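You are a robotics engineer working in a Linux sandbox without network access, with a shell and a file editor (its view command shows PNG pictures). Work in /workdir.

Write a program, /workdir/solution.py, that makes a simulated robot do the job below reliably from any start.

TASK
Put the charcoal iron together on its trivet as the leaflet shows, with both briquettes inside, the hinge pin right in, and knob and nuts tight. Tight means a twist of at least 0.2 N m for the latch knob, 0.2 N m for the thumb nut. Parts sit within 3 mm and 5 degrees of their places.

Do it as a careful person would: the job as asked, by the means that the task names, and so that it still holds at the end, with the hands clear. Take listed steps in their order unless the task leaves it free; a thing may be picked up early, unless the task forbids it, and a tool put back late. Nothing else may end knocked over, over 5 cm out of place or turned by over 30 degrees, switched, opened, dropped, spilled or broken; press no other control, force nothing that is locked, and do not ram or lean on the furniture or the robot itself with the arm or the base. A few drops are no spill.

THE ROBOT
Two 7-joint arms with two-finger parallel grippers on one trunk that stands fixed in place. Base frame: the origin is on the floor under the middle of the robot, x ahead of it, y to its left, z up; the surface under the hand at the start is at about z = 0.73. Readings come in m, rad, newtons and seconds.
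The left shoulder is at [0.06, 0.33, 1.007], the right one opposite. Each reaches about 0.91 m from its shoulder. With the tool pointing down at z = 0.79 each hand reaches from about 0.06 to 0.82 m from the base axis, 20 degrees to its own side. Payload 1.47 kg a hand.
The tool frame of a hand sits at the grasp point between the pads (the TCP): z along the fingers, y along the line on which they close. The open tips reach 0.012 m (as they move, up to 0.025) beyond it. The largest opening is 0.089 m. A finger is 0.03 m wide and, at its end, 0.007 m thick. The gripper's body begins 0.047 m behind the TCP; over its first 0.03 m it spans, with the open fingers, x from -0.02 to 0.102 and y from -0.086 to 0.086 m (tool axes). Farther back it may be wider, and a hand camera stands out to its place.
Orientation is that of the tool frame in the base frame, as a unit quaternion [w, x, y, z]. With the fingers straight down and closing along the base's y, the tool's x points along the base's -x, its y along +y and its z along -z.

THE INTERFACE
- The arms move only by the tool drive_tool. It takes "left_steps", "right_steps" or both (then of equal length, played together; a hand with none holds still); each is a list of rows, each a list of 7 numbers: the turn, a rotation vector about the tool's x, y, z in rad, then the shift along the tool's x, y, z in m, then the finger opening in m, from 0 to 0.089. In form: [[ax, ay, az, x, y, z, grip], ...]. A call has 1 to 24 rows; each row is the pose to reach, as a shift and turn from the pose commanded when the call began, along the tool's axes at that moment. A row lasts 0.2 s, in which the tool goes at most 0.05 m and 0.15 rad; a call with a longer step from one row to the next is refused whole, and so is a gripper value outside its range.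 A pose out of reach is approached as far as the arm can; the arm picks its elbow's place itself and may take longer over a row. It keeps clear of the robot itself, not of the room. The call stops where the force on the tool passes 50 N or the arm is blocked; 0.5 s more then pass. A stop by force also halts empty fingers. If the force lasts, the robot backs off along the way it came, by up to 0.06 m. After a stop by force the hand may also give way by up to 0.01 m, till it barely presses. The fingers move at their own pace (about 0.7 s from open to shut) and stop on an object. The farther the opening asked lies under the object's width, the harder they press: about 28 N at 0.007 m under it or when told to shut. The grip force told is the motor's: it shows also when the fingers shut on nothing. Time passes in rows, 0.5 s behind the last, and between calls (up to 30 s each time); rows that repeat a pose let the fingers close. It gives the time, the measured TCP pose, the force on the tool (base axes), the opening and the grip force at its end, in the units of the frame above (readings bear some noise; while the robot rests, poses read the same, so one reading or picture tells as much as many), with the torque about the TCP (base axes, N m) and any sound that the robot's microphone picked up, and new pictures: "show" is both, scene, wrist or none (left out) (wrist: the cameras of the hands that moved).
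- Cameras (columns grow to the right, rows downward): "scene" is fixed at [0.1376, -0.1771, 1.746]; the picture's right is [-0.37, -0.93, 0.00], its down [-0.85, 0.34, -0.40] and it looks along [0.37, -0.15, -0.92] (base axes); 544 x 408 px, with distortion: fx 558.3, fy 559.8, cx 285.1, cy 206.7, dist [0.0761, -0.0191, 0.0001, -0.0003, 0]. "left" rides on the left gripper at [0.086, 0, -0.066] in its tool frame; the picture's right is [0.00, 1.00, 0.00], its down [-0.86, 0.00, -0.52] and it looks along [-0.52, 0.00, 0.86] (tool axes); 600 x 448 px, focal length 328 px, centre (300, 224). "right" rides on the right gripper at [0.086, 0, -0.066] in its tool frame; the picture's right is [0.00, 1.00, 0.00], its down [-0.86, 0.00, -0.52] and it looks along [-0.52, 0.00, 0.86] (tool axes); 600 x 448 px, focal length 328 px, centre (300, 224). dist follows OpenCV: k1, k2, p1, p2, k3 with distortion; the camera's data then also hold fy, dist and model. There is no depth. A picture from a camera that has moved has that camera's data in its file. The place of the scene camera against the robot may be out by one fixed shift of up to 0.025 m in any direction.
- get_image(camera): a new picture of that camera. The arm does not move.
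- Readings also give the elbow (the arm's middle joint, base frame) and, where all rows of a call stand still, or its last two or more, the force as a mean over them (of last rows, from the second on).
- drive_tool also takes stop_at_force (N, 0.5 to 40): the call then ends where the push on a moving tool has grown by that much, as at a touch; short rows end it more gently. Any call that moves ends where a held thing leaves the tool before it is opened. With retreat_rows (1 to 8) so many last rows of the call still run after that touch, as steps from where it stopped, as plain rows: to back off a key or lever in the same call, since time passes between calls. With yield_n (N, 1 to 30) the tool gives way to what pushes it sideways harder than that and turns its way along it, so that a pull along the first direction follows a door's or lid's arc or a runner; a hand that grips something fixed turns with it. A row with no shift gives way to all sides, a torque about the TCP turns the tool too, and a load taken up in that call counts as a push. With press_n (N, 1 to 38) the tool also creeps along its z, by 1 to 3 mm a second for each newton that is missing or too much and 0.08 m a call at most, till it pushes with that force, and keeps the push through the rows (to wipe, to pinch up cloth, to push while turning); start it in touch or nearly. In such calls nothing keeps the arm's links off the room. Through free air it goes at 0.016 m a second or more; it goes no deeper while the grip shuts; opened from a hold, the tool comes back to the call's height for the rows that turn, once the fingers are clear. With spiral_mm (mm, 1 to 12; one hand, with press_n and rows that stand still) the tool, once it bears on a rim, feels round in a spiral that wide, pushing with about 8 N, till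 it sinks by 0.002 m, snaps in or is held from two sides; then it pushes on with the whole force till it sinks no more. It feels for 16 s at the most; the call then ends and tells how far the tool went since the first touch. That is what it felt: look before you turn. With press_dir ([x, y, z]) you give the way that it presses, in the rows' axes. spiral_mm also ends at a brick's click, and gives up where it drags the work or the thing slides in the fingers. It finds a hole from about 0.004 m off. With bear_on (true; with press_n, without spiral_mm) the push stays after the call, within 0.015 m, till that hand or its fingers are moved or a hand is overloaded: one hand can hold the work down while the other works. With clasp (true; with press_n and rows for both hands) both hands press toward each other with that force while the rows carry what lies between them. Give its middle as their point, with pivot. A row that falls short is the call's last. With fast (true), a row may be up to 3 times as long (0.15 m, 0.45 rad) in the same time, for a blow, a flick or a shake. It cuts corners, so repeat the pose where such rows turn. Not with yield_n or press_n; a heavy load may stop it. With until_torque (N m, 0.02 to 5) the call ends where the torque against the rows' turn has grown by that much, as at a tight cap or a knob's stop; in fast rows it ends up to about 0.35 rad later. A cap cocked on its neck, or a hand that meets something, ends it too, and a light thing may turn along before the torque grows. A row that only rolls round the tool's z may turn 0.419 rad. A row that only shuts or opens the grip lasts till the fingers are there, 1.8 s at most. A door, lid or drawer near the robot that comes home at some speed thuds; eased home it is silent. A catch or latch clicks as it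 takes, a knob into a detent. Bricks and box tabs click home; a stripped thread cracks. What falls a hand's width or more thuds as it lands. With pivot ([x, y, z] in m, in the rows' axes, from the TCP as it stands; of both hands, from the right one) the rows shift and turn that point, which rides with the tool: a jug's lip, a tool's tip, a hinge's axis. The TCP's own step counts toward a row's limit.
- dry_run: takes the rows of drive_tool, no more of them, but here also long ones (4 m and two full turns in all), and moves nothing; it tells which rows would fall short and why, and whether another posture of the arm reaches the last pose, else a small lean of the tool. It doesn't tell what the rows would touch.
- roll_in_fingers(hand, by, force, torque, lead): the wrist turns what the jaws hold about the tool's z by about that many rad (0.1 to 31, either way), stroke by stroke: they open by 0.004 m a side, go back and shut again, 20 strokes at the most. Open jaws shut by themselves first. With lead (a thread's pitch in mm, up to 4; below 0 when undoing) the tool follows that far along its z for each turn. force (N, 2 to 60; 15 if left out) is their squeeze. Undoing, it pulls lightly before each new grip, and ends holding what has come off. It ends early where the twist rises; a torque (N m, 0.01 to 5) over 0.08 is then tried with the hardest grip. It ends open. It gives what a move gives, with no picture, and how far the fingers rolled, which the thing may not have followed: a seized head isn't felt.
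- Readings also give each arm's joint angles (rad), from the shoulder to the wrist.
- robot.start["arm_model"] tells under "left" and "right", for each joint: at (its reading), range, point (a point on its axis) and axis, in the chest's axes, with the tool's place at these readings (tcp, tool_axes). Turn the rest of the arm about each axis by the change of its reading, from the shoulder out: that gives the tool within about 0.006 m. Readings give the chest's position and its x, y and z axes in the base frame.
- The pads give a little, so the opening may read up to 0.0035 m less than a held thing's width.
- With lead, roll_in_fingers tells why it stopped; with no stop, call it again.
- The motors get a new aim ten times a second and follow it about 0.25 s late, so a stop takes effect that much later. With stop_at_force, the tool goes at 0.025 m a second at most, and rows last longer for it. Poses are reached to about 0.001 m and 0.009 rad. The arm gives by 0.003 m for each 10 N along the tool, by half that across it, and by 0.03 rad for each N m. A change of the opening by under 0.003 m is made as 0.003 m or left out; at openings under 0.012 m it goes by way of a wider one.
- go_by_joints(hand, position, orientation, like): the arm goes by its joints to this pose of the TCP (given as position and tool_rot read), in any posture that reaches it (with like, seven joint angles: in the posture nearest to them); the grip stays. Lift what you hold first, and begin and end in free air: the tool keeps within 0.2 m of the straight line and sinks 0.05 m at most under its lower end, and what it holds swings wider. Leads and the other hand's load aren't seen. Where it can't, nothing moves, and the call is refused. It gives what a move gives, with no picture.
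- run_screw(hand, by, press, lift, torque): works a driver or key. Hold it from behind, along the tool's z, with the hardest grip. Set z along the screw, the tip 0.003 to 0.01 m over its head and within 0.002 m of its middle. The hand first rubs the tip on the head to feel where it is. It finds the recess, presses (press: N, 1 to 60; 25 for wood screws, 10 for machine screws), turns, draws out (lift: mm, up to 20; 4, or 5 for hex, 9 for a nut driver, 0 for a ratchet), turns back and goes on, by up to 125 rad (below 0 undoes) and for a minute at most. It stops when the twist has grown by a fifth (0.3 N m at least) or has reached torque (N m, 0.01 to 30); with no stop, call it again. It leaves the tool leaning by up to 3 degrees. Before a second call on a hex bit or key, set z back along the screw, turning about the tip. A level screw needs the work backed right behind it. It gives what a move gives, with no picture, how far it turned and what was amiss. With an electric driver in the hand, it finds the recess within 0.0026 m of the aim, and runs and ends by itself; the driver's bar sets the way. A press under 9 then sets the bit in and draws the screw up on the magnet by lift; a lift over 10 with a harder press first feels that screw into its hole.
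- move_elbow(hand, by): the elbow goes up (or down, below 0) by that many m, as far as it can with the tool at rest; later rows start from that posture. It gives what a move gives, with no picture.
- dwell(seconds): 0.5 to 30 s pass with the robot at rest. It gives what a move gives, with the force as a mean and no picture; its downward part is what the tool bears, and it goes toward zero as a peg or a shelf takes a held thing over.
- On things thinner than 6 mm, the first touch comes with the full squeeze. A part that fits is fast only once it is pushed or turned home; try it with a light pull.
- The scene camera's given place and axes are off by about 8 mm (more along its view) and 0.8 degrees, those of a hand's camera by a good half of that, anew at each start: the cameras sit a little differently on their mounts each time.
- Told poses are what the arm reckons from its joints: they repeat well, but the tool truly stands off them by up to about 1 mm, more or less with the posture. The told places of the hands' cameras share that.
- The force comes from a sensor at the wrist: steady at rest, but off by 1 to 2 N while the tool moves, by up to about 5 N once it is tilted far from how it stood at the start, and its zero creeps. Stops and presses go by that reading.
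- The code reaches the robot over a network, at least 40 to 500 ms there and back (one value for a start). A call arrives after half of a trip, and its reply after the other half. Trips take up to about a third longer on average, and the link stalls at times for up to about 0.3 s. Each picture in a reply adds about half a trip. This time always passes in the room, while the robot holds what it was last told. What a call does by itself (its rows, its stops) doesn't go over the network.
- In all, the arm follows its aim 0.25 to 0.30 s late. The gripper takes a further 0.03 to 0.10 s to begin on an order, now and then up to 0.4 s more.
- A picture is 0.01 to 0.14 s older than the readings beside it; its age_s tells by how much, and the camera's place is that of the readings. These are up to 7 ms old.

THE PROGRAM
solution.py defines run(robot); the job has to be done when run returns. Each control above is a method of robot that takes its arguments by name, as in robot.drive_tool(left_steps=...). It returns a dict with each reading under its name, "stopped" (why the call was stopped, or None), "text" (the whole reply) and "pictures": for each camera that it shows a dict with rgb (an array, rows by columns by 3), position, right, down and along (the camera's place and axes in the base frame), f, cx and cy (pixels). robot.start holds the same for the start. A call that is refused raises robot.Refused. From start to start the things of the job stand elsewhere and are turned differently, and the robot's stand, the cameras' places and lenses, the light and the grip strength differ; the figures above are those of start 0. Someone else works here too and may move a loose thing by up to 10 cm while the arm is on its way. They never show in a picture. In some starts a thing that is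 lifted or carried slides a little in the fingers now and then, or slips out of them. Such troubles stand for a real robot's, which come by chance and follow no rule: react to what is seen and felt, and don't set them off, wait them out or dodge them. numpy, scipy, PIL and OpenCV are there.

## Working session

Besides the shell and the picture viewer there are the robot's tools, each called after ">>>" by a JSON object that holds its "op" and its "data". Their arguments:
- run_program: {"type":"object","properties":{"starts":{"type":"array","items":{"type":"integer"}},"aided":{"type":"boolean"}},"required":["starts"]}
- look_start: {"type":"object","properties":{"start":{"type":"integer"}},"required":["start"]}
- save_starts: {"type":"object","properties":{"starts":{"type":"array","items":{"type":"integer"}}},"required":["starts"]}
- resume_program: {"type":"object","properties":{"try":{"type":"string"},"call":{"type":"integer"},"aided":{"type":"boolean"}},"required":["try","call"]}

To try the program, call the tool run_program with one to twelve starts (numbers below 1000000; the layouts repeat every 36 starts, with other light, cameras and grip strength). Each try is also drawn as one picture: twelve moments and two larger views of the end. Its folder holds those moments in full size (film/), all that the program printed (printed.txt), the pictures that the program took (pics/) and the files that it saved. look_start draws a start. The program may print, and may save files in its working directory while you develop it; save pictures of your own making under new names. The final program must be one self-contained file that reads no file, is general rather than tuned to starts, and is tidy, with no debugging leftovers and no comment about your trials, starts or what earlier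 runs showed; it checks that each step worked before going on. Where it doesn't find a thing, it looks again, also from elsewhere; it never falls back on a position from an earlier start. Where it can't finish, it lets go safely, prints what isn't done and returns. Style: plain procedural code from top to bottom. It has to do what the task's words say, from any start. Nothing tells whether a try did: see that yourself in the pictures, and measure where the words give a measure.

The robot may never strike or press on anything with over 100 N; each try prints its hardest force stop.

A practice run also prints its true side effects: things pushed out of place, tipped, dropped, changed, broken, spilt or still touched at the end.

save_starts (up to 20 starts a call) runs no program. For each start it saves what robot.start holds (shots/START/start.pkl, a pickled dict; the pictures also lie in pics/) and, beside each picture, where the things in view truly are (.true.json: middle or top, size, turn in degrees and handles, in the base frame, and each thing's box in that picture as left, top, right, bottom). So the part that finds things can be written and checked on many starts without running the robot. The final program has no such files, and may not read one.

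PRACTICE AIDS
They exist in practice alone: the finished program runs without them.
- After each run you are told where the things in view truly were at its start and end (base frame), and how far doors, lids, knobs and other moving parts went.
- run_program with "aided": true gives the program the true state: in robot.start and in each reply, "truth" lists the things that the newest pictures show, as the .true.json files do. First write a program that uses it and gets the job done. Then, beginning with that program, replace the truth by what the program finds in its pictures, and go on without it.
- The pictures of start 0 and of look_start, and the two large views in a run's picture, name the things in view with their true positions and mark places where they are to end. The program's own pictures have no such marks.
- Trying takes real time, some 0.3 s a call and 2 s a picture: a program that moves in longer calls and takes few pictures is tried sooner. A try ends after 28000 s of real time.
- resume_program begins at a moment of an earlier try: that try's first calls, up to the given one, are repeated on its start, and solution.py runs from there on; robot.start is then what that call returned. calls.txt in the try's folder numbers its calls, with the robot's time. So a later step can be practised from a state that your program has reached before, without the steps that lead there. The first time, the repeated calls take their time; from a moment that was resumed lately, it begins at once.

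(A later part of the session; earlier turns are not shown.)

```bash
cd /workdir && cat src/5_motion.py src/6_finding.py
```

```text
# ------------------------------------------------------------------ moving the arm

UPPER_ARM, FOREARM, WRIST, WRIST_OFFSET = 297.6, 351.2, (0, 0, -247), 76.0
LEAST_REACH, MOST_REACH = 160.0, 645.0


class Setback(Exception):
    """A step went wrong in a way that a fresh try may mend."""


class Impasse(Exception):
    """A step went wrong for good."""


def call(name, **arguments):
    try:
        STATE['reply'] = getattr(STATE['robot'], name)(**arguments)
    except STATE['robot'].Refused as refusal:
        raise Setback(str(refusal))
    return STATE['reply']


def tool_pose(hand='right'):
    w, x, y, z = STATE['reply'][hand + '_tool_rot']
    return pose_of(1000 * np.array(STATE['reply'][hand + '_position']), Rotation.from_quat([x, y, z, w]).as_rotvec(degrees=True))


def force():
    return np.array(STATE['reply']['right_contact_force'], float)


def twist():
    return STATE['reply']['right_ft_torque'][2]


def opening():
    return 1000 * STATE['reply']['right_grip_width']


def pointing_down(position, yaw, lean=0.0):
    """A tool pose with the camera on the side opposite to yaw; lean swings the fingers toward yaw."""
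    return moved(*position) @ turned(z=yaw) @ turned(y=180 - lean)


def yaw_of(tool):
    return heading(tool[:3, 1]) - 90


def between(start, goal, share):
    pose = pose_of(turn=share * turn_of(goal @ inverse(start))) @ start
    pose[:3, 3] = start[:3, 3] + share * (goal[:3, 3] - start[:3, 3])
    return pose


def row_of(change, width):
    return [float(value) for value in (*np.radians(turn_of(change)), *change[:3, 3] / 1000, np.clip(width, 0, 89) / 1000)]


def track(aim, anchored):
    """Keep the estimate of the commanded pose, from which all rows count, in step with the readings."""
    error = inverse(aim) @ tool_pose()
    adrift = length(error[:3, 3]) > 1.5 or length(turn_of(error)) > 0.9
    STATE['aim'] = between(aim, tool_pose(), 1.0 if STATE['reply']['stopped'] else 0.0 if anchored else 1.0 if adrift else 0.25)


def drive(poses, widths=None, anchored=False, **options):
    """Go through the poses, one row each; tells whether a stop that was asked for ended the move.

    anchored says that the fingers hold something fixed, which draws the tool off its commanded pose.
    """
    rows = list(zip(poses, widths or [STATE['width']] * len(poses)))
    for first in range(0, len(rows), 20):
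        part = rows[first:first + 20]
        reply = call('drive_tool', right_steps=[row_of(inverse(STATE['aim']) @ pose, width) for pose, width in part], **options)
        STATE['width'] = part[-1][1]
        track(part[-1][0], anchored)
        if STATE['held'] and opening() < 0.5 * GRIPS[STATE['held']['name']]['width']:
            STATE['held'].update(lost=True, pose=tool_pose() @ STATE['hold'])
            STATE['held'] = None
            raise Setback('it slipped out of the fingers')
        if reply['stopped']:
            if 'stop_at_force' in options or 'until_torque' in options:
                return True
            raise Setback(reply['stopped'])
    return False


def line(start, goal, step):
    count = int(max(length(goal[:3, 3] - start[:3, 3]) / step, length(turn_of(goal @ inverse(start))) / 8.2)) + 1
    return [between(start, goal, k / count) for k in range(1, count + 1)]


def move(goal, step=30.0, rest=1, **options):
    return drive(line(STATE['aim'], goal, step) + [goal] * rest, **options)


def shift(by, **options):
    return move(moved(*by) @ STATE['aim'], **options)


def feel(goal, limit, step=5.0):
    """Go toward the pose till something pushes back twice at one spot; returns how far short of it the tool is."""
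    short = np.inf
    while move(goal, step=step, stop_at_force=limit):
        before, short = short, length(goal[:3, 3] - tool_pose()[:3, 3])
        if before - short < 0.8:
            return short
    short = length(goal[:3, 3] - tool_pose()[:3, 3])
    return short if short > 4 else 0.0


def set_grip(width):
    drive([STATE['aim']] * 3, [width] * 3)
    return opening()


def rolls(pose, angle, step=21.0):
    count = int(np.ceil(abs(angle) / step))
    return [pose @ turned(z=angle * k / count) for k in range(1, count + 1)]


def reach_of(tool):
    """The way from the shoulder to the arm's last bend, which lies behind the hand and off its axis."""
    toward = unit(apply(inverse(tool), STATE['shoulder']) * (1, 1, 0))
    return apply(tool, WRIST + WRIST_OFFSET * toward) - STATE['shoulder']


def wrist_roll(tool):
    """Degrees by which the last joint stands off the middle of its range."""
    return wrap(yaw_of(tool) - heading(apply(tool, WRIST) - STATE['shoulder']) - 180)


def take_view():
    """A picture of the hand camera with the arm at rest."""
    drive([STATE['aim']], show='wrist')
    view = view_of(STATE['reply']['pictures']['right'], tool_pose(), opening())
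    view['blockers'] = [(SHAPES[STATE['held']['name']], tool_pose() @ STATE['hold'])] if STATE['held'] else []
    return view


def begin(robot):
    shoulder = 1000 * (np.array(robot.start['chest position']) + robot.start['arm_model']['right']['point'][0])
    STATE.update(robot=robot, reply=robot.start, shoulder=shoulder, mount=GIVEN_MOUNT, width=89.0, held=None, things=[], doubted=[], bumps=[],
                 table=730.0, side=-600.0, area=None, clarity=0.8)
    STATE['aim'] = tool_pose()


# ------------------------------------------------------------------ finding the parts

# For each kind: how many there are, the turn after which it looks the same, and the tilts in which it may also lie.
PROPPED = [(x, y, 0) for x in (-24, -12, 0, 12, 24) for y in (-18, -9, 0, 9, 18) if 0 < abs(x) / 12 + abs(y) / 9 < 3]
ON_ITS_SIDE, ON_ITS_HEAD = (0, 90, 0), (0, 180, 0)
KINDS = {
    'body': (1, 360, []),
    'board': (1, 360, []),
    'lid': (1, 360, PROPPED + [(side * tilt, 0, 0) for tilt in (45, 100, 116) for side in (1, -1)]),
    'grate': (1, 360, PROPPED + [(side * tilt, 0, 0) for tilt in (45, 120, 136) for side in (1, -1)] + [(0, 150, 0), (0, -150, 0)]),
    'handle': (1, 180, [(0, 9, 0), (0, 20, 0), (20, 0, 0), (90, 0, 0)]),
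    'briquette': (2, 60, [(0, 20, 0), (0, 70, 0), ON_ITS_SIDE]),
    'pillar': (2, 1, [(0, 72, 0), ON_ITS_SIDE]),
    'knob': (1, 60, [(0, 25, 0), (0, 62, 0), ON_ITS_SIDE, (0, 118, 0)]),
    'pin': (1, 360, [(0, -14, 0), (0, 14, 0)]),
    'nut': (2, 1, [(0, 25, 0), (0, 50, 0), ON_ITS_SIDE, (0, 155, 0), ON_ITS_HEAD]),
}
PERCHES = {'body': (12, 69), 'grate': (11,), 'lid': (LID_TOP,), 'handle': (26,)}
WORKSPACE = (180, -760), (880, 200)
TRIVET_TOP, BOARD_TOP, FOUND = 17.0, 8.0, 0.43


def thing_named(name):
    return next(thing for thing in STATE['things'] if thing['name'] == name)


@functools.cache
def radius_of(name):
    return length(SHAPES[name]['points'] - middle_of(name, np.eye(4))).max()


def floors_for(name):
    return [STATE['table'] + rise for rise in ([TRIVET_TOP] if name == 'body' else [0] if radius_of(name) > 75 else [0, BOARD_TOP])]


def resting(name, tilt, floor):
    """The pose of a part that lies so tilted on a floor, with its middle over the origin."""
    points = apply(turned(*tilt), SHAPES[name]['points'])
    return moved(*-points.mean(axis=0)[:2], floor - min(points[:, 2].min(), 0)) @ turned(*tilt)


def shows(view, name, pose):
    return in_frame(view, pixels_of(view, middle_of(name, in_camera(view, pose))), -30)


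def settled(name, pose, views):
    """A tilted part's pose, shifted along the line of sight till it touches the table or the board, if it nearly does."""
    points = apply(pose, SHAPES[name]['points'])
    gaps = points[:, 2] - STATE['table']
    for board in (thing['pose'] for thing in known() if thing['name'] == 'board'):
        gaps = gaps - BOARD_TOP * (abs(apply(inverse(board), points)[:, :2]) < (63, 73)).all(axis=1)
    if abs(gaps.min()) > 5.5:
        return pose
    sight = np.mean([eye_of(view) for view in views], axis=0) - points.mean(axis=0)
    return fit(name, moved(*-gaps.min() * sight / sight[2]) @ pose, views, (0.7, 0.7, 0.05, 1, 1, 1), sweeps=(0.7,))


def refined(name, pose, views, doubt=1.5):
    """Fit a part freely and as resting on a floor; the resting fit holds unless the free one is clearly better."""
    views = [view for view in views if shows(view, name, pose)]
    if not views:
        return pose, 0.0
    sway = min(120 / radius_of(name), 6) if tilt_of(pose) < 1 else 5
    pose = fit(name, pose, views, (doubt, doubt, 2, sway, sway, 1.5 * doubt + sway))
    score = support(name, pose, views)
    middle = middle_of(name, pose)
    level = min((moved(*middle[:2]) @ turned(z=heading(pose[:3, 0])) @ resting(name, (0, 0, 0), floor) for floor in floors_for(name)),
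                key=lambda level: abs(middle_of(name, level)[2] - middle[2]))
    if tilt_of(pose) < min(360 / radius_of(name), 18) and abs(middle_of(name, level)[2] - middle[2]) < 4:
        rested = fit(name, level, views, (0.7, 0.7, 0.2, 0.01, 0.01, 0.5 * sway), sweeps=(0.7,))
    else:
        rested = settled(name, pose, views) if tilt_of(pose) > 18 else pose
    if support(name, rested, views) > 0.85 * score:
        pose = rested
    if KINDS[name][1] == 1 and 10 < tilt_of(pose) < 170:
        pose = pose @ turned(z=heading(-pose[2, :2]))
    sunken = name != 'body' and apply(pose, SHAPES[name]['points'])[:, 2].min() < STATE['table'] - 3
    return pose, score * (0.5 if sunken or not colour_suits(name, pose, views) else 1.0)


def candidates(name, views, volumes, tilt, floors, taken=(), sectors=0):
    """Fits of a part so tilted at the likeliest places, or else the likeliest one for each of some sectors of its turn."""
    count, period, _ = KINDS[name]
    volume = volumes[int(radius_of(name) > 50)]
    turns = np.arange(0, 360 if tilt[1] % 180 or tilt[0] else period, np.degrees(2 * volume['cell'] / radius_of(name)))
    poses = [pose for sector in np.array_split(turns, np.clip(len(turns) // 4, 1, sectors or 1))
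             for pose in likely_poses(volume, name, [(resting(name, tilt, floor), sector) for floor in floors],
                                      1 if sectors else count + (2 if any(tilt) else 4), taken)]
    fits = [refined(name, pose, views, doubt) for pose in poses for doubt in ((1.5, 4) if volume['past'] else (1.5,))]
    return [dict(name=name, pose=pose, score=score) for pose, score in fits]


def points_of(thing):
    return apply(thing['pose'], SHAPES[thing['name']]['points'])


def overlap(one, other):
    """Whether much of one thing would lie inside the other."""
    points = apply(inverse(other['pose']), points_of(one))
    return (distance_to(SHAPES[other['name']], (2 * points + points.mean(axis=0)) / 3) < 0).mean() > 0.2


def known():
    return [thing for thing in STATE['things'] if not thing.get('lost') and thing is not STATE['held']]


def lacking(name):
    return KINDS[name][0] - sum(thing['name'] == name and not thing.get('lost') for thing in STATE['things'])


def block_views(views):
    """Let the large things hide from the views what lies behind them."""
    large = [(SHAPES[thing['name']], thing['pose']) for thing in known() if thing['name'] in ('body', 'lid')]
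    return [dict(view, blockers=view['blockers'] + large) for view in views]


def count_as_lost(thing, reason):
    """Give the part up for now, and trust finds at its place less from now on."""
    thing['lost'] = True
    STATE['doubted'].append((thing['name'], middle_of(thing['name'], thing['pose'])))
    raise Setback(reason)


def credit(thing):
    middle = middle_of(thing['name'], thing['pose'])
    return thing['score'] * 0.8 ** sum(name == thing['name'] and length(spot - middle) < 15 for name, spot in STATE['doubted'])


def adopt(found, least):
    """Add the best of the things found to those known, as far as they are lacking and there is room for them."""
    for thing in sorted(found, key=credit, reverse=True):
        if lacking(thing['name']) and credit(thing) > least * STATE['clarity'] and not any(overlap(thing, other) for other in known()):
            lost = [other for other in STATE['things'] if other.get('lost') and other['name'] == thing['name']]
            if lost:
                stayed = length(points_of(thing).mean(axis=0) - points_of(lost[0]).mean(axis=0)) < 8
                lost[0].update(thing, lost=False, upset=True, tried=lost[0].get('tried', []) if stayed else [])
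            else:
                STATE['things'].append(thing)


def find_lacking(views, volumes, names, any_way, floors=None):
    """Search for the lacking things of these kinds, standing upright or lying in any way, on the table or on other floors."""
    taken = [] if floors else [points_of(thing)[:, :2] for thing in known() if thing['name'] not in ('board', 'trivet')]
    found = [thing for name in names if lacking(name) for tilt in [(0, 0, 0)] + KINDS[name][2] * any_way
             for thing in candidates(name, block_views(views), volumes, tilt, floors or floors_for(name), taken)]
    adopt(found, FOUND - 0.08 if volumes[0]['past'] else FOUND if any_way else FOUND + 0.15)


def find_anywhere(views):
    """Check the loose parts against the views, then search the table and the tops of things for those that are lacking."""
    for thing in known():
        showing = [view for view in views if shows(view, thing['name'], thing['pose'])]
        if thing['name'] in GRIPS and not thing.get('placed') and len(showing) > 2:
            pose, score = refined(thing['name'], thing['pose'], block_views(showing))
            thing.update(dict(lost=True) if score < 0.55 * thing['score'] else dict(pose=pose))
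    for earlier, any_way in (((), False), (STATE['first views'], True), ((), True)):
        if any(map(lacking, GRIPS)):
            find_lacking(views, edge_volumes(views, *WORKSPACE, earlier), GRIPS, any_way)
    for thing in known():
        if thing['name'] in PERCHES and any(map(lacking, GRIPS)):
            spots = points_of(thing)[:, :2]
            floors = [thing['pose'][2, 3] + rise for rise in PERCHES[thing['name']]]
            find_lacking(views, edge_volumes(views, spots.min(axis=0) - 50, spots.max(axis=0) + 50), GRIPS, True, floors)


def end_for_end(name, pose):
    return pose @ moved(z=2 * GRIPS[name]['at'][2]) @ turned(x=180)


def ways_of_lying(thing, views):
    """Fits of a part on its spot, tilted and turned in every way and also end for end; the best comes first."""
    def ranked(found):
        found = [other for other in found if length(middle_of(name, other['pose']) - spot) < 20
                 and not any(overlap(other, third) for third in known() if third is not thing and third['name'] != 'board')]
        return sorted(found, key=lambda other: -evidence(name, other['pose'], views))

    name, spot, lowest = thing['name'], middle_of(thing['name'], thing['pose']), points_of(thing)[:, 2].min()
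    volumes = [dict(volume, eyes=np.array([eye_of(view) - spot for view in views]))
               for volume in edge_volumes(views, spot[:2] - radius_of(name) - 14, spot[:2] + radius_of(name) + 14)]
    floors = floors_for(name) + ([lowest] if lowest > STATE['table'] + 14 else [])
    found = ranked([other for tilt in [(0, 0, 0)] + KINDS[name][2]
                    for other in candidates(name, views, volumes, tilt, floors, sectors=8 if radius_of(name) < 50 else 3)])
    flipped = [refined(name, end_for_end(name, other['pose']), views) for other in found[:3] if name in ('nut', 'knob')]
    return ranked(found[:1] + [dict(name=name, pose=pose, score=score) for pose, score in flipped])


def table_side(volume, beyond):
    """The y of the table's right edge: the first long line along x past the things on it."""
    lines = -volume_level(volume, STATE['table'])[0][100:-100, 100:-100].mean(axis=1)
    ys = volume['low'][1] + volume['cell'] * np.arange(len(lines))
    peaks = (lines > np.roll(lines, 1)) & (lines >= np.roll(lines, -1)) & (lines > 0.6 * lines[ys < beyond].max()) & (ys < beyond)
    return ys[peaks].max()


def find_body(views):
    STATE['table colour'] = np.median(np.vstack([view['rgb'][:280:4, ::4].reshape(-1, 3) for view in views]), axis=0)
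    floors = STATE['table'] + TRIVET_TOP + np.arange(-16, 17, 8)
    adopt(candidates('body', views, edge_volumes(views, *WORKSPACE), (0, 0, 0), floors), FOUND)


def take_stock(views):
    """Learn the table and what lies on it round the iron's body."""
    body = thing_named('body')
    STATE.update(table=body['pose'][2, 3] - TRIVET_TOP, clarity=min(body['score'], 1.0))
    STATE['things'].append(dict(name='trivet', pose=body['pose']))
    volumes = edge_volumes(views, *WORKSPACE)
    for names, any_way in ((list(KINDS)[:5], False), (GRIPS, False), (GRIPS, True)):
        find_lacking(views, volumes, names, any_way)
    STATE['area'] = cv2.convexHull(np.float32(np.vstack([points_of(thing) for thing in known()])[:, :2]))
    STATE['side'] = table_side(volumes[0], min(points_of(thing)[:, 1].mean() for thing in known()) - 8)
```

```bash
cd /workdir && cat src/7_paths.py
```

```text
# ------------------------------------------------------------------ getting about

OVERHANG, WRIST_ROOM, ELBOW_ROOM, MAP_CELL = 7.0, 66.0, 155.0, 5
HOME, USUAL_POSTURE = (420, -130, 1060), [0.5, 0.0, 0.0, 1.5, 0.0, 1.5, 0.0]


@functools.cache
def hand_hull(shut, wide):
    """The room that the hand takes while its fingers close from one opening to another."""
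    tip, inner, outer = finger_reach(shut), shut / 2, wide / 2
    links = [block((-19, 19), (inner, outer + out), [tip - back]) for back, out in ((85, 42), (58, 34), (32, 16))]
    knuckle = [block((-7, 7), (inner, y), [z]) for y, z in ((50, -95), (51 + 0.45 * wide, -35 - 0.25 * wide), (outer + 26, tip - 50))]
    finger = [block((-16, 16), (inner, outer + 7), (tip - 37, tip)), block((-8, 8), (inner, outer + 14), (tip - 45, tip - 10)),
              np.vstack(links), np.vstack(knuckle)]
    stalk = np.vstack([block((25, 50), (-9, 9), [-150]), block((74, 98), (-9, 9), [-76])])
    return shape_of([apply(turned(z=side), piece) for side in (0, 180) for piece in finger]
                    + [block((-20, 20), (-55, 55), (-77, -47)), block((-38, 38), (-55, 55), (-150, -77)),
                       lathe([(48, -290), (48, -150)], 8), block((72, 109), (-13, 13), (-92, -50)), stalk], 7)


def wall_gap(tool, hull):
    """How far the hand and the forearm keep from the wall that stands beside the table."""
    return min(apply(tool, hull['points'])[:, 1].min() + OVERHANG, apply(tool, WRIST)[1] - WRIST_ROOM) - STATE['side']


def elbow_gap(tool):
    """How far the elbow keeps from the wall when it stands in the plane of the shoulder and the tool's axis."""
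    reach = reach_of(tool)
    along = np.clip((UPPER_ARM ** 2 - FOREARM ** 2 + reach @ reach) / (2 * length(reach)), -UPPER_ARM, UPPER_ARM)
    lift = np.cross(unit(reach), np.cross(unit(reach), tool[:3, 2]))
    elbow = STATE['shoulder'] + along * unit(reach) + np.sqrt(UPPER_ARM ** 2 - along ** 2) * unit(lift)
    return elbow[1] - ELBOW_ROOM - STATE['side'] if lift[2] > 0.25 else -np.inf


def crowding(pose, shape, ignored=()):
    """A cost for how near a shape comes to the things known; endless where it would touch one."""
    points, cost = apply(pose, shape['points']), 0.0
    for thing in known():
        beyond = length(points - middle_of(thing['name'], thing['pose'])) - radius_of(thing['name'])
        if beyond.min() < 50 and all(thing is not other for other in ignored):
            near = apply(inverse(thing['pose']), points[beyond < max(beyond.min(), 0) + 8])
            gaps = np.array([distance_to(SHAPES[thing['name']], near).min(), distance_to(shape, apply(inverse(pose), points_of(thing))).min()])
            if gaps.min() < 1:
                return np.inf
            cost += (np.maximum(7 - gaps, 0) ** 2).sum() / 20
    return cost


def astray(point):
    """How far a point lies outside the area over which the parts were spread; below 0 inside it."""
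    return -cv2.pointPolygonTest(STATE['area'], tuple(point[:2]), True)


def strain(tool, hull):
    """A cost for an awkward tool pose, endless where it can't be taken; the camera should stay over ground that is known."""
    reach, roll, tilt, elbow = length(reach_of(tool)), abs(wrist_roll(tool)), 180 - tilt_of(tool), elbow_gap(tool)
    if not LEAST_REACH < reach < MOST_REACH or roll > 158 or tilt > 63 or elbow < 0:
        return np.inf
    if wall_gap(tool, hull) < 0 or apply(tool, hull['points'])[:, 2].min() < STATE['table'] + 1:
        return np.inf
    nearly = np.maximum([(reach - MOST_REACH + 21) / 8, (LEAST_REACH + 40 - reach) / 20, (40 - elbow) / 20], 0)
    return nearly.sum() + 0.015 * max(astray(apply(tool, (102, 0, -66))), 0) + (roll / 130) ** 4 + 0.02 * tilt


def cheapest(options, further):
    """Of (cost, option) pairs, the option that is cheapest once its further cost is added; None if none will do."""
    least, best = np.inf, None
    for cost, option in sorted(options, key=lambda pair: pair[0]):
        if cost >= least:
            break
        cost += further(option)
        if cost < least:
            least, best = cost, option
    return best


def within_bounds(tool, margin=0.0):
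    """The pose, shifted as far as the arm's reach and the wall demand."""
    inward = unit((STATE['shoulder'] - tool[:3, 3]) * (1, 1, 0))
    for _ in range(200):
        reach = length(reach_of(tool))
        if LEAST_REACH <= reach <= MOST_REACH:
            break
        tool = moved(*inward * np.sign(reach - LEAST_REACH)) @ tool
    return moved(y=max(margin - wall_gap(tool, hand_hull(0, round(max(opening(), STATE['width'])))), 0)) @ tool


def ground():
    """A map of the height to keep: clear of the things known, and of any loose part wherever it may stand."""
    low, high = np.array(WORKSPACE)
    floor = STATE['table'] + (ROD_TOP if loose('lid') or lacking('lid') else 80)
    heights = np.full((high - low)[::-1] // MAP_CELL, floor, np.float32)
    pieces = [apply(thing['pose'], corners) for thing in STATE['things'] if thing is not STATE['held'] for corners in SHAPES[thing['name']]['corners']]
    for corners in sorted(pieces, key=lambda corners: corners[:, 2].max()):
        cv2.fillConvexPoly(heights, cv2.convexHull(np.int32((corners[:, :2] - low) / MAP_CELL)), float(max(corners[:, 2].max(), floor)))
    return cv2.dilate(heights, cv2.getStructuringElement(cv2.MORPH_ELLIPSE, (11, 11))) + 15


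def least_height(tool, heights):
    """The lowest z at which the hand and what it holds pass over the map."""
    points = hand_hull(0, round(max(opening(), STATE['width'])))['points']
    if STATE['held']:
        points = np.vstack([points, apply(STATE['hold'], SHAPES[STATE['held']['name']]['points'])])
    points = apply(tool, points)
    columns, rows = np.clip((points[:, :2] - WORKSPACE[0]) // MAP_CELL, 0, np.array(heights.shape[::-1]) - 1).astype(int).T
    return tool[2, 3] + (heights[rows, columns] - points[:, 2]).max()


def aloft(tool):
    return moved(z=max(least_height(tool, ground()) - tool[2, 3], 0)) @ tool


def sweep(start, goal):
    """Poses on a straight line along which the tool's axis takes the shortest way and the wrist rolls the way that its range allows."""
    leans = [unit(np.cross(tool[:3, 2], UP)) * (180 - tilt_of(tool)) for tool in (start, goal)]
    first, last = (yaw_of(turned(*-lean) @ tool) for lean, tool in zip(leans, (start, goal)))
    swing = wrap(heading(apply(goal, WRIST) - STATE['shoulder']) - heading(apply(start, WRIST) - STATE['shoulder']))
    swing += wrist_roll(goal) - wrist_roll(start)
    swing += wrap(last - first - swing)
    way, change = goal[:3, 3] - start[:3, 3], leans[1] - leans[0]
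    shares = np.linspace(0, 1, int(max(length(way) / 22, np.hypot(swing, length(change)) / 7)) + 2)
    return [within_bounds(pose_of(start[:3, 3] + share * way, leans[0] + share * change) @ pointing_down((0, 0, 0), first + share * swing), 6)
            for share in shares]


def elbow_swing():
    """How far the elbow stands out to the right of the upright plane through shoulder and wrist."""
    outward = unit(np.cross(apply(tool_pose(), WRIST) - STATE['shoulder'], UP))
    return (1000 * np.array(STATE['reply']['right_elbow']) - STATE['shoulder']) @ outward


def mind_elbow():
    """Lift the elbow if it has swung out near the wall; returns how many rows it is safe to go."""
    def room():
        return 1000 * STATE['reply']['right_elbow'][1] - STATE['side'] - ELBOW_ROOM

    if elbow_swing() > (40 if room() < 40 else 100):
        call('move_elbow', hand='right', by=0.2)
        track(STATE['aim'], False)
    return int(np.clip(room() / 16, 2, 20 if tilt_of(tool_pose()) > 145 else 5))


def wrist_flipped():
    """Whether the wrist has turned over, as it may after the tool has lain in line with the forearm."""
    return abs(STATE['reply']['right_joint angles'][4]) > 1.75 and tilt_of(tool_pose()) > 145


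def restore_posture():
    """Take the arm with its empty hand back to its usual posture, high up and far from the wall."""
    shift((HOME[2] - STATE['aim'][2, 3]) * UP)
    shift(HOME - STATE['aim'][:3, 3])
    call('go_by_joints', hand='right', position=[value / 1000 for value in HOME], orientation=[0.0, 1.0, 0.0, 0.0], like=USUAL_POSTURE)
    STATE['aim'] = tool_pose()


def way_over(goal, width):
    """Rows that rise over what stands between and end above the pose; the fingers take the opening once they have risen."""
    before, STATE['width'] = STATE['width'], width
    poses, heights = sweep(STATE['aim'], goal), ground()
    least = [least_height(pose, heights) for pose in poses]
    zs = [max(pose[2, 3], *least[max(k - 1, 0):k + 2]) for k, pose in enumerate(poses)]
    way = [moved(z=min(max(zs[:k + 1]), max(zs[k:])) - pose[2, 3]) @ pose for k, pose in enumerate(poses)]
    STATE['width'] = before
    return ([(pose, before) for pose in line(STATE['aim'], way[0], 30)]
            + [(within_bounds(pose, 6), width) for start, end in zip(way, way[1:]) for pose in line(start, end, 30)])


def travel(goal, width=None):
    """Go to the pose over the top of everything, then come down to it ready to stop at a touch."""
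    width = STATE['width'] if width is None else width
    rows, restored = way_over(goal, width), False
    while rows:
        count = mind_elbow()
        part, rows = [(pose, rows[0][1]) for pose in line(STATE['aim'], rows[0][0], 45)] + rows[1:count], rows[count:]
        drive(*zip(*part))
        if wrist_flipped() and not STATE['held'] and not restored:
            restore_posture()
            rows, restored = way_over(goal, width), True
    goal = within_bounds(goal, 6)
    if STATE['aim'][2, 3] > goal[2, 3] + 1 and feel(goal, 7):
        STATE['bumps'].append(goal[:2, 3])
        shift(30 * UP)
        raise Setback('the hand met something on its way down')


def park_left_arm():
    change = inverse(tool_pose('left')) @ moved(350, 350, 1100) @ pose_of(turn=turn_of(tool_pose('left')))
    call('drive_tool', left_steps=[row_of(between(np.eye(4), change, k / 16), 89) for k in range(1, 17)])


def look_from(pose, width):
    """A picture from the pose, or from as near to it as the hand gets."""
    try:
        travel(pose, width)
    except Setback as setback:
        print(f'looking round: {setback}')
    return take_view()


def scan(xs, ys):
    """Pictures from over a grid of places, at changing finger openings; straight down where that doesn't fold the arm."""
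    views = []
    for row, y in enumerate(ys):
        for x in xs[::(-1) ** row]:
            pose = pointing_down((x, y, STATE['table'] + 240), 180, -min((x - 300) / 4, 31))
            views.append(look_from(pose, (89, 60, 30)[len(views) % 3]))
    return views


def survey():
    """Calibrate the camera and find the iron's body and the parts round it."""
    park_left_arm()
    views = scan((360, 460, 600), (-460, -290, -120, 50))
    find_mount(views)
    find_body(views)
    if lacking('body'):
        views += scan((390, 530), (-30, -200, -380))
        find_body(views)
    if lacking('body'):
        raise Setback("the iron's body isn't to be seen")
    near = [look_from(pointing_down(apply(thing_named('body')['pose'], (88, 0, 183)), yaw), 40) for yaw in (270, 180, 90)]
    calibrate_mount(views + near, known(), sweeps=())
    take_stock(views)
    STATE['first views'] = views
    if any(map(lacking, GRIPS)):
        search()


def search():
    """Look for the lacking parts round where they were last, then over the whole table from two other grids."""
    x, y, _ = middle_of('body', thing_named('body')['pose'])
    grids = [(x + np.array([-120, -10, 110]) + dx, y + np.array([-220, -70, 80, 230]) + dy) for dx, dy in ((0, 0), (-45, 70))]
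    for thing in [thing for thing in STATE['things'] if thing.get('lost')][:1]:
        grids.insert(0, (thing['pose'][0, 3] + np.array([-100, 10]), thing['pose'][1, 3] + np.array([-80, 0, 80])))
    views = []
    for xs, ys in grids:
        views = views[-6:] + scan(fitted_into(xs, 350, x + 130), fitted_into(ys, STATE['side'] + 110, y + 300))
        find_anywhere(views)
        if not any(map(lacking, GRIPS)):
            return


def fitted_into(values, low, high):
    return np.linspace(min(max(values[0], low), high - 80), max(min(values[-1], high), low + 80), len(values))


def loose(name):
    return [thing for thing in known() if thing['name'] == name and not thing.get('placed')]
```

```bash
cd /workdir && cat src/8_grips.py
```

```text
# ------------------------------------------------------------------ taking parts up and setting them down

# at: the spot between the pads; flank: another one, for a part that has fallen over; depths: how far the tips may go past it;
# wide: the opening on the way to it; turns and leans: of the tool against the part, with which it can go straight into its place;
# spare: turns that only do for setting it down; rolls: sideways tilts that the closing pads undo; skews: those that stay;
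# sway: the tilt from which it rights itself when let go; weight: in N, where that matters;
# plain: the support that it shows from close by, where other things may look like it.
GRIPS = {
    'grate': dict(at=(-6.6, 0, 36), flank=(-6.6, 33, 8), depths=(10, 8, 6, 3), width=5, wide=24,
                  turns=(0, 180), leans=(-26, 10), rolls=(7, 14), weight=4, plain=0.4),
    'briquette': dict(at=(0, 0, 28), depths=(7, 5, 3), width=34, wide=50,
                      turns=range(30, 360, 60), leans=(-5, 5), spare=range(0, 360, 60), sway=14),
    'lid': dict(at=(75.9, 0, 21), flank=(75.9, 33, 5), depths=(7, 5, 3), width=11, wide=30,
                turns=(0, 180), leans=(-17, 9), rolls=(6, 12), weight=8),
    'pin': dict(at=(-21, 0, 0), depths=(5.5, 3.5, 1.5), width=17, wide=34,
                turns=(180,), leans=(-5, 5), spare=(0,), rolls=(15,), sway=7),
    'knob': dict(at=(0, 0, 10), depths=(7, 5, 3), width=24, wide=40,
                 turns=range(30, 360, 60), leans=(-3.5, 3.5), spare=range(0, 360, 60), sway=14),
    'pillar': dict(at=(0, 0, 46), depths=(10, 8, 6, 3), width=17, wide=34, turns=range(0, 360, 15), leans=(-26, 26)),
    'handle': dict(at=(0, 0, 13), flank=(0, 0, 13), depths=(6, 4, 2, 0.5, -1.5), width=28, wide=36,
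                   turns=(0, 180), leans=(-17, 17), rolls=(9,), skews=(17, 24, 29)),
    'nut': dict(at=(0, 0, 9), depths=(6, 4, 2, 0), width=26, wide=40, turns=range(0, 360, 15), leans=(-3.5, 3.5), sway=14, plain=0.52),
}
LEANS = [0, 180] + [side * lean for lean in (8, 16, 25, 35, 45, 60, 75, 90, 125, 135, 145, 162) for side in (-1, 1)]


def ready_to_place(name, hold):
    """Whether a part that lies so in the fingers can go into its place without a new grip."""
    grip = GRIPS[name]
    lean = -np.degrees(np.arctan2(hold[0, 2], -hold[2, 2]))
    square = any(abs(wrap(yaw_of(inverse(hold)) - turn)) < 8 for turn in grip['turns'])
    return square and grip['leans'][0] <= lean <= grip['leans'][1] and abs(hold[1, 2]) < 0.1 and abs(apply(hold, grip['at'])[0]) < 4.5


def landing(name, hold):
    """How a part that is so held can be left on the table, upright or else on its side or its head.

    Returns a cost, the pose in which to let it go and the pose in which it will come to rest.
    """
    grip, options, closing = GRIPS[name], [(np.inf, None, None)], hold[1, :3]
    if abs(closing[2]) > 0.8:
        tilts, most_drop = [(0 * closing, np.array([off, 0, 0])) for off in (-44, -37, -30, 30, 37, 44)], 9
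    else:
        sides, sway = [0] + [90, -90] * (ON_ITS_SIDE in KINDS[name][2]) + [180] * (ON_ITS_HEAD in KINDS[name][2]), grip.get('sway', 0)
        tilts, most_drop = [(side * closing, off * closing) for side in sides for off in range(-sway, sway + 1, 7)], 4
    for side, off in tilts:
        pose = resting(name, side + off, STATE['table'])
        tool = pose @ inverse(hold)
        drop = max(STATE['table'] + 2 - apply(tool, hand_hull(grip['width'], grip['wide'])['points'])[:, 2].min(), 0)
        if tilt_of(tool) > 118 and drop < most_drop:
            foot = min(apply(pose, SHAPES[name]['points']), key=lambda point: point[2])
            middle = middle_of(name, moved(*foot) @ turned(*-off) @ moved(*-foot) @ pose)
            cost = length(side) / 9 + 0.1 * length(off) + 0.5 * drop + 0.02 * (180 - tilt_of(tool))
            options.append((cost, moved(z=drop) @ pose, moved(*middle[:2]) @ resting(name, side, STATE['table'])))
    return min(options, key=lambda option: option[0])


def spun_like(name, pose, model):
    """Of the poses in which the part looks the same, the one nearest to the model pose."""
    period = KINDS[name][1]
    return pose @ turned(z=period * round(heading((inverse(pose) @ model)[:3, 0]) / period))


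def failures(tool, tried):
    return sum(length(turn_of(tool @ inverse(other))) < 25 for other in tried)


def grip_options(thing, tried):
    """The grips that point more down than sideways and lead somewhere, as (cost, tool pose, hold)."""
    name, grip, options = thing['name'], GRIPS[thing['name']], []
    flips = [np.eye(4)] + [moved(z=2 * middle_of(name, np.eye(4))[2]) @ turned(x=180)] * (name in ('pillar', 'briquette', 'handle'))
    rolls = [(0, 0)] + [(side * roll, 0) for roll in grip.get('rolls', ()) for side in (1, -1)]
    rolls += [(0, side * skew) for skew in grip.get('skews', ()) for side in (1, -1)]
    offsets = [(0.4 * (grip['depths'][0] - depth) + 0.1 * abs(aside), aside, moved(aside, 0, depth - finger_reach(grip['width'])))
               for depth in grip['depths'] for aside in (0, -6, 6, -11, 11)]
    sites = [moved(*grip['at'])] + [moved(*np.multiply(grip['flank'], (1, side, 1))) @ turned(x=-90 * side) for side in (1, -1) if 'flank' in grip]
    for site, lean, turn, (roll, skew) in itertools.product(sites, LEANS, (*grip['turns'], *grip.get('spare', ())), rolls):
        held = site @ pointing_down((0, 0, 0), turn, lean) @ turned(x=skew)
        for frame in [thing['pose'] @ flip @ held @ turned(x=roll) for flip in flips]:
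            if frame[2, 2] < -0.45:
                ready, detour = ready_to_place(name, inverse(held)), 5 + landing(name, inverse(held @ moved(z=-finger_reach(0))))[0]
                awkward = 0.06 * abs(lean) + 0.2 * abs(roll + skew) + 4 * failures(frame, tried)
                options += [(cost + awkward + (0 if ready and not aside else detour), frame @ offset, inverse(held @ offset))
                            for cost, aside, offset in offsets]
    return options


def access(tool, hull, ignored):
    """A cost for bringing the hand down along its axis to this pose."""
    cost = (strain(tool, hull) + strain(tool @ moved(z=-90), hull)) / 2
    for back in (0, 40, 90):
        cost += crowding(tool @ moved(z=-back), hull, ignored) if cost < np.inf else 0
    return cost


def plan_grip(thing, tried=(), ignored=()):
    """The best grip: the tool's pose, its opening on the way and the part's pose in it once it is held."""
    def further(plan):
        cost = access(plan['tool'], hand_hull(grip['width'], plan['wide']), [thing, *ignored])
        return cost if cost == np.inf or ready_to_place(thing['name'], plan['hold']) else cost + landing(thing['name'], plan['hold'])[0]

    grip = GRIPS[thing['name']]
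    return cheapest([(cost + extra, dict(tool=tool, wide=wide, hold=hold)) for cost, tool, hold in grip_options(thing, tried)
                     for extra, wide in ((0, grip['wide']), (4, grip['width'] + 7))], further)


def in_the_way(thing):
    """The loose parts that would have to be moved aside for a grip on this one."""
    movable = [other for name in GRIPS for other in loose(name) if other is not thing]
    plan = plan_grip(thing, ignored=movable)
    if not plan:
        return []
    hull = hand_hull(GRIPS[thing['name']]['width'], plan['wide'])
    return [other for other in movable if access(plan['tool'], hull, [third for third in known() if third is not other]) == np.inf]


def shove_options(thing, way):
    """The shifts this way that would bring a part into the open, with their costs."""
    middle, options = points_of(thing).mean(axis=0), []
    others = np.vstack([points_of(other) for other in known() if other is not thing])
    cost = 6 * abs(np.cross(way, UP) @ thing['pose'][:3, 2])
    for distance in range(10, 131, 10):
        end = middle + distance * way
        cost += 0.4 + crowding(moved(*distance * way + 2 * UP) @ thing['pose'], SHAPES[thing['name']], [thing]) / 10
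        room = min(length((others - end)[:, :2]).min() - radius_of(thing['name']), end[1] - STATE['side'] - 50)
        safe = end[1] > min(middle[1] - 1, STATE['side'] + 70) and astray(end) < max(astray(middle) + 30, 0)
        if safe and cost < np.inf and distance % 30 == 10 and distance > 10:
            options.append((cost + 0.3 * max(45 - room, 0) + 0.1 * max(astray(end) + 50, 0), distance * way))
    return options


def plan_shove(thing, tried):
    """The best way to push a part that can't be gripped into the open with shut fingers: the tool's pose and its shift."""
    def further(plan):
        cost = access(plan['tool'], hull, [thing])
        for share in (0.4, 0.7, 1.0):
            tool = moved(*share * plan['shove']) @ plan['tool']
            cost += strain(tool, hull) / 3 + crowding(tool, hull, [thing]) if cost < np.inf else 0
        return cost

    hull, points, options = hand_hull(0, 0), points_of(thing), []
    floor = max(points[:, 2].min(), STATE['table'])
    for angle in range(0, 360, 20) if floor < STATE['table'] + 12 else ():
        way, across = turned(z=angle)[:3, :2].T
        shoves = shove_options(thing, way)
        for turn, lean, roll, aside in itertools.product((90, 180, 270), (0, -20, 20, -40, 40), (0, -18, 18, -33, 33), (0, -9, 9)):
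            tool = pointing_down(points.mean(axis=0) + aside * across, angle + turn, lean) @ turned(x=roll) @ moved(z=-finger_reach(0))
            hand = apply(tool, hull['points'])
            low = hand[:, 2] < hand[:, 2].min() + np.ptp(points[:, 2])
            if hull['points'][low, 2].min() > -40:
                tool = moved(*((points @ way).min() - (hand[low] @ way).max() - 4) * way + (floor - hand[:, 2].min()) * UP) @ tool
                awkward = 0.04 * (abs(lean) + abs(roll)) + 0.1 * abs(aside) + 4 * failures(tool, tried)
                options += [(cost + awkward + 0.4 * rise, dict(tool=moved(z=rise) @ tool, wide=0, shove=shove))
                            for cost, shove in shoves for rise in (3, 11)]
    return cheapest(options, further)


def sight(thing, views):
    """Fit a loose part afresh; it counts as lost if the newest picture should show it there and doesn't."""
    name, views = thing['name'], block_views(views)
    pose, _ = refined(name, thing['pose'], views, 2.5)
    in_sight = len(sighted(SHAPES[name], views[-1], in_camera(views[-1], thing['pose']))[0]) > 25
    if in_sight and (support(name, pose, views[-1:]) < 0.3 * thing['score'] or not colour_suits(name, pose, views[-1:])):
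        count_as_lost(thing, "it isn't where it was")
    thing['pose'] = spun_like(name, pose, thing['pose'])


def reconsider(thing, views):
    """Unless the part plainly stands as at first, try every way in which it may lie; it counts as lost if none fits."""
    name, views = thing['name'], block_views(views)
    score = support(name, thing['pose'], views)
    if thing.get('upset') or tilt_of(thing['pose']) > 1 or score < 0.5 * STATE['clarity']:
        for rival in ways_of_lying(thing, views)[:1]:
            if evidence(name, rival['pose'], views) > 1.06 * max(evidence(name, thing['pose'], views), 0) + 4:
                thing['pose'], score = spun_like(name, rival['pose'], thing['pose']), rival['score']
        if score < GRIPS[name].get('plain', 0.25) * STATE['clarity']:
            count_as_lost(thing, 'what lies there is something else')


def approach(thing):
    """Bring the fingers down at a part, looking at it on the way; returns the plan that they follow."""
    tried, views = thing.get('tried', []), []
    for leeway in (4, 4, 7, 10):
        plan = plan_grip(thing, tried) or plan_shove(thing, tried)
        if not plan:
            count_as_lost(thing, 'there is no way to get at it')
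        in_part, thing['tried'] = inverse(thing['pose']) @ plan['tool'], tried + [plan['tool']]
        lookouts = [aloft(plan['tool'] @ moved(y=side * np.sign(plan['tool'][1, 1] + 1e-6), z=-115)) for side in (50, -50)]
        travel(min(lookouts, key=lambda pose: round(strain(pose, hand_hull(0, plan['wide'])) / 2, 0)), plan['wide'])
        views.append(take_view())
        sight(thing, views)
        travel(thing['pose'] @ in_part @ moved(z=-90))
        views.append(take_view())
        sight(thing, views)
        reconsider(thing, views[-4:])
        change = inverse(plan['tool']) @ thing['pose'] @ in_part
        if length(change[:3, 3]) < leeway and length(turn_of(change)) < leeway + 1:
            break
    else:
        raise Setback("it can't be made out")
    short = feel(within_bounds(thing['pose'] @ in_part @ moved(z=-40)), 4)
    if not short:
        views.append(take_view())
        sight(thing, views)
        move(within_bounds(thing['pose'] @ in_part @ moved(z=-32)))
        short = feel(thing['pose'] @ in_part, 3, 3)
    if short > 3:
        back_off(45)
        raise Setback('the hand met something')
    if short:
        back_off(1)
    return dict(plan, tool=thing['pose'] @ in_part)


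def push_clear(thing, plan):
    gone = 1 - feel(moved(*plan['shove']) @ STATE['aim'], 4, 3) / length(plan['shove'])
    shift(-4 * unit(plan['shove']))
    back_off(45)
    thing.update(lost=True, pose=moved(*gone * plan['shove']) @ thing['pose'])


def pick_up(thing, plan):
    grip = GRIPS[thing['name']]
    if 0.35 < abs(plan['hold'][1, 2]) < 0.6:
        feel(STATE['aim'] @ moved(z=3), 2, 0.6)
    error = (inverse(tool_pose()) @ plan['tool'])[:3, 3]
    if not -4 < set_grip(0) - grip['width'] < 6.5:
        let_go(plan['wide'], 45)
        raise Setback("the fingers didn't close on it")
    hold = moved(error[0], 0, error[2]) @ plan['hold']
    STATE.update(held=thing, hold=hold, gripped=hold)
    thing.update(tried=[], upset=True)
    if feel(within_bounds(moved(z=20) @ STATE['aim']), 6 + grip.get('weight', 0)):
        let_go(plan['wide'], 45)
        raise Setback("it doesn't lift")


def back_off(distance):
    move(within_bounds(STATE['aim'] @ moved(z=-distance)), step=15)


def let_go(width, distance):
    if STATE['held']:
        STATE['held']['pose'] = tool_pose() @ STATE['hold']
    STATE['held'] = None
    set_grip(width)
    back_off(distance)


def measure_hold(views):
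    """See how the held part lies in the fingers, and return by how much that has changed.

    The part is taken to have slid, or a nut to be upside down, only if the pictures clearly say so.
    """
    name, views = STATE['held']['name'], [dict(view, tool=np.eye(4), blockers=()) for view in views]
    firm = fit(name, STATE['gripped'], views, (0.6, 0.15, 0.15, 0.05, 0.25, 0.15))
    slid = max((fit(name, STATE['hold'], views, (2 * k, 0.2, 2 * k, 0.1, 4 * k, 0.3)) for k in (1, 2.5)),
               key=lambda hold: support(name, hold, views))
    if support(name, slid, views) > 1.12 * support(name, firm, views) + 0.03:
        STATE['gripped'] = firm = slid
    if name == 'nut':
        flipped = fit(name, end_for_end(name, firm), views, (2, 0.2, 2, 0.1, 4, 0.3))
        if evidence(name, flipped, views) > evidence(name, firm, views) + 12:
            STATE['gripped'] = firm = flipped
    change, STATE['hold'] = apply(firm, SHAPES[name]['points']) - apply(STATE['hold'], SHAPES[name]['points']), firm
    return length(change).max()


def set_down():
    """Leave the held part on a free spot of the table, upright if it can be."""
    part, name = STATE['held'], STATE['held']['name']
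    hull, area = hand_hull(GRIPS[name]['width'], GRIPS[name]['wide']), STATE['area'][:, 0]
    others, options = np.vstack([points_of(thing)[:, :2] for thing in STATE['things'] if thing is not part] + STATE['bumps']), []
    _, release, rest = landing(name, STATE['hold'])
    if release is None:
        raise Setback("it can't be set down")
    for x, y in itertools.product(*(np.arange(low, high, 25) for low, high in zip(area.min(axis=0), area.max(axis=0)))):
        room = length(others - (x, y)).min() - radius_of(name) * (0.6 if name in ('lid', 'grate') else 1)
        inside, spot = -astray((x, y)), [(x, y, STATE['table'] + 4)]
        if room > 12 and inside > 10 and all(distance_to(SHAPES[thing['name']], apply(inverse(thing['pose']), spot)) > 0 for thing in known()):
            cost = 0.05 * max(60 - room, 0) + 0.05 * max(50 - inside, 0) + 0.002 * length(STATE['aim'][:2, 3] - (x, y))
            cost += 0.02 * max(abs(length(STATE['shoulder'][:2] - (x, y)) - 470) - 110, 0)
            options += [(cost, moved(x, y) @ turned(z=turn)) for turn in range(0, 360, 30)]

    def further(place):
        tool = place @ release @ inverse(STATE['hold'])
        righting = pointing_down(middle_of(name, place @ rest) + 10 * UP, heading((place @ rest)[:3, 2]), -45) @ moved(z=-22)
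        regrip = righting if tilt_of(rest) > 45 else tool
        cost = (strain(tool, hull) + strain(regrip, hull) + strain(regrip @ moved(z=-90), hull)) / 3 + max(50 - wall_gap(tool, hull), 0) / 10
        for pose in (tool, tool @ moved(z=-45), moved(z=40) @ tool, regrip):
            cost += crowding(pose, hull) if cost < np.inf else 0
        return cost + crowding(place @ release, SHAPES[name]) if cost < np.inf else cost

    place = cheapest(options, further)
    if place is None:
        raise Setback('there is no room to set it down')
    tool = place @ release @ inverse(STATE['hold'])
    travel(moved(z=12) @ tool)
    feel(moved(z=-6) @ tool, 2, 1)
    shift(0.5 * UP)
    let_go(GRIPS[name]['wide'], 45)
    part['pose'] = place @ rest


def next_to_move(name):
    """A part of this kind that can be gripped, else one that is in its way, else any of this kind."""
    if lacking(name):
        search()
    wanted = sorted(loose(name), key=lambda thing: len(thing.get('tried', ())))
    if not wanted:
        raise Setback("it isn't to be seen")
    return next(filter(plan_grip, itertools.chain(wanted, (other for thing in wanted for other in in_the_way(thing)))), wanted[0])


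def fetch(name):
    """Get a part of this kind into the fingers, lying so that it can go into its place."""
    for _ in range(8):
        if not STATE['held']:
            thing = next_to_move(name)
            plan = approach(thing)
            if 'shove' in plan:
                push_clear(thing, plan)
                continue
            pick_up(thing, plan)
        measure_hold([take_view()])
        if STATE['held']['name'] == name and ready_to_place(name, STATE['hold']) and not wrist_flipped():
            return
        set_down()
    raise Setback("it won't lie straight in the fingers")
```

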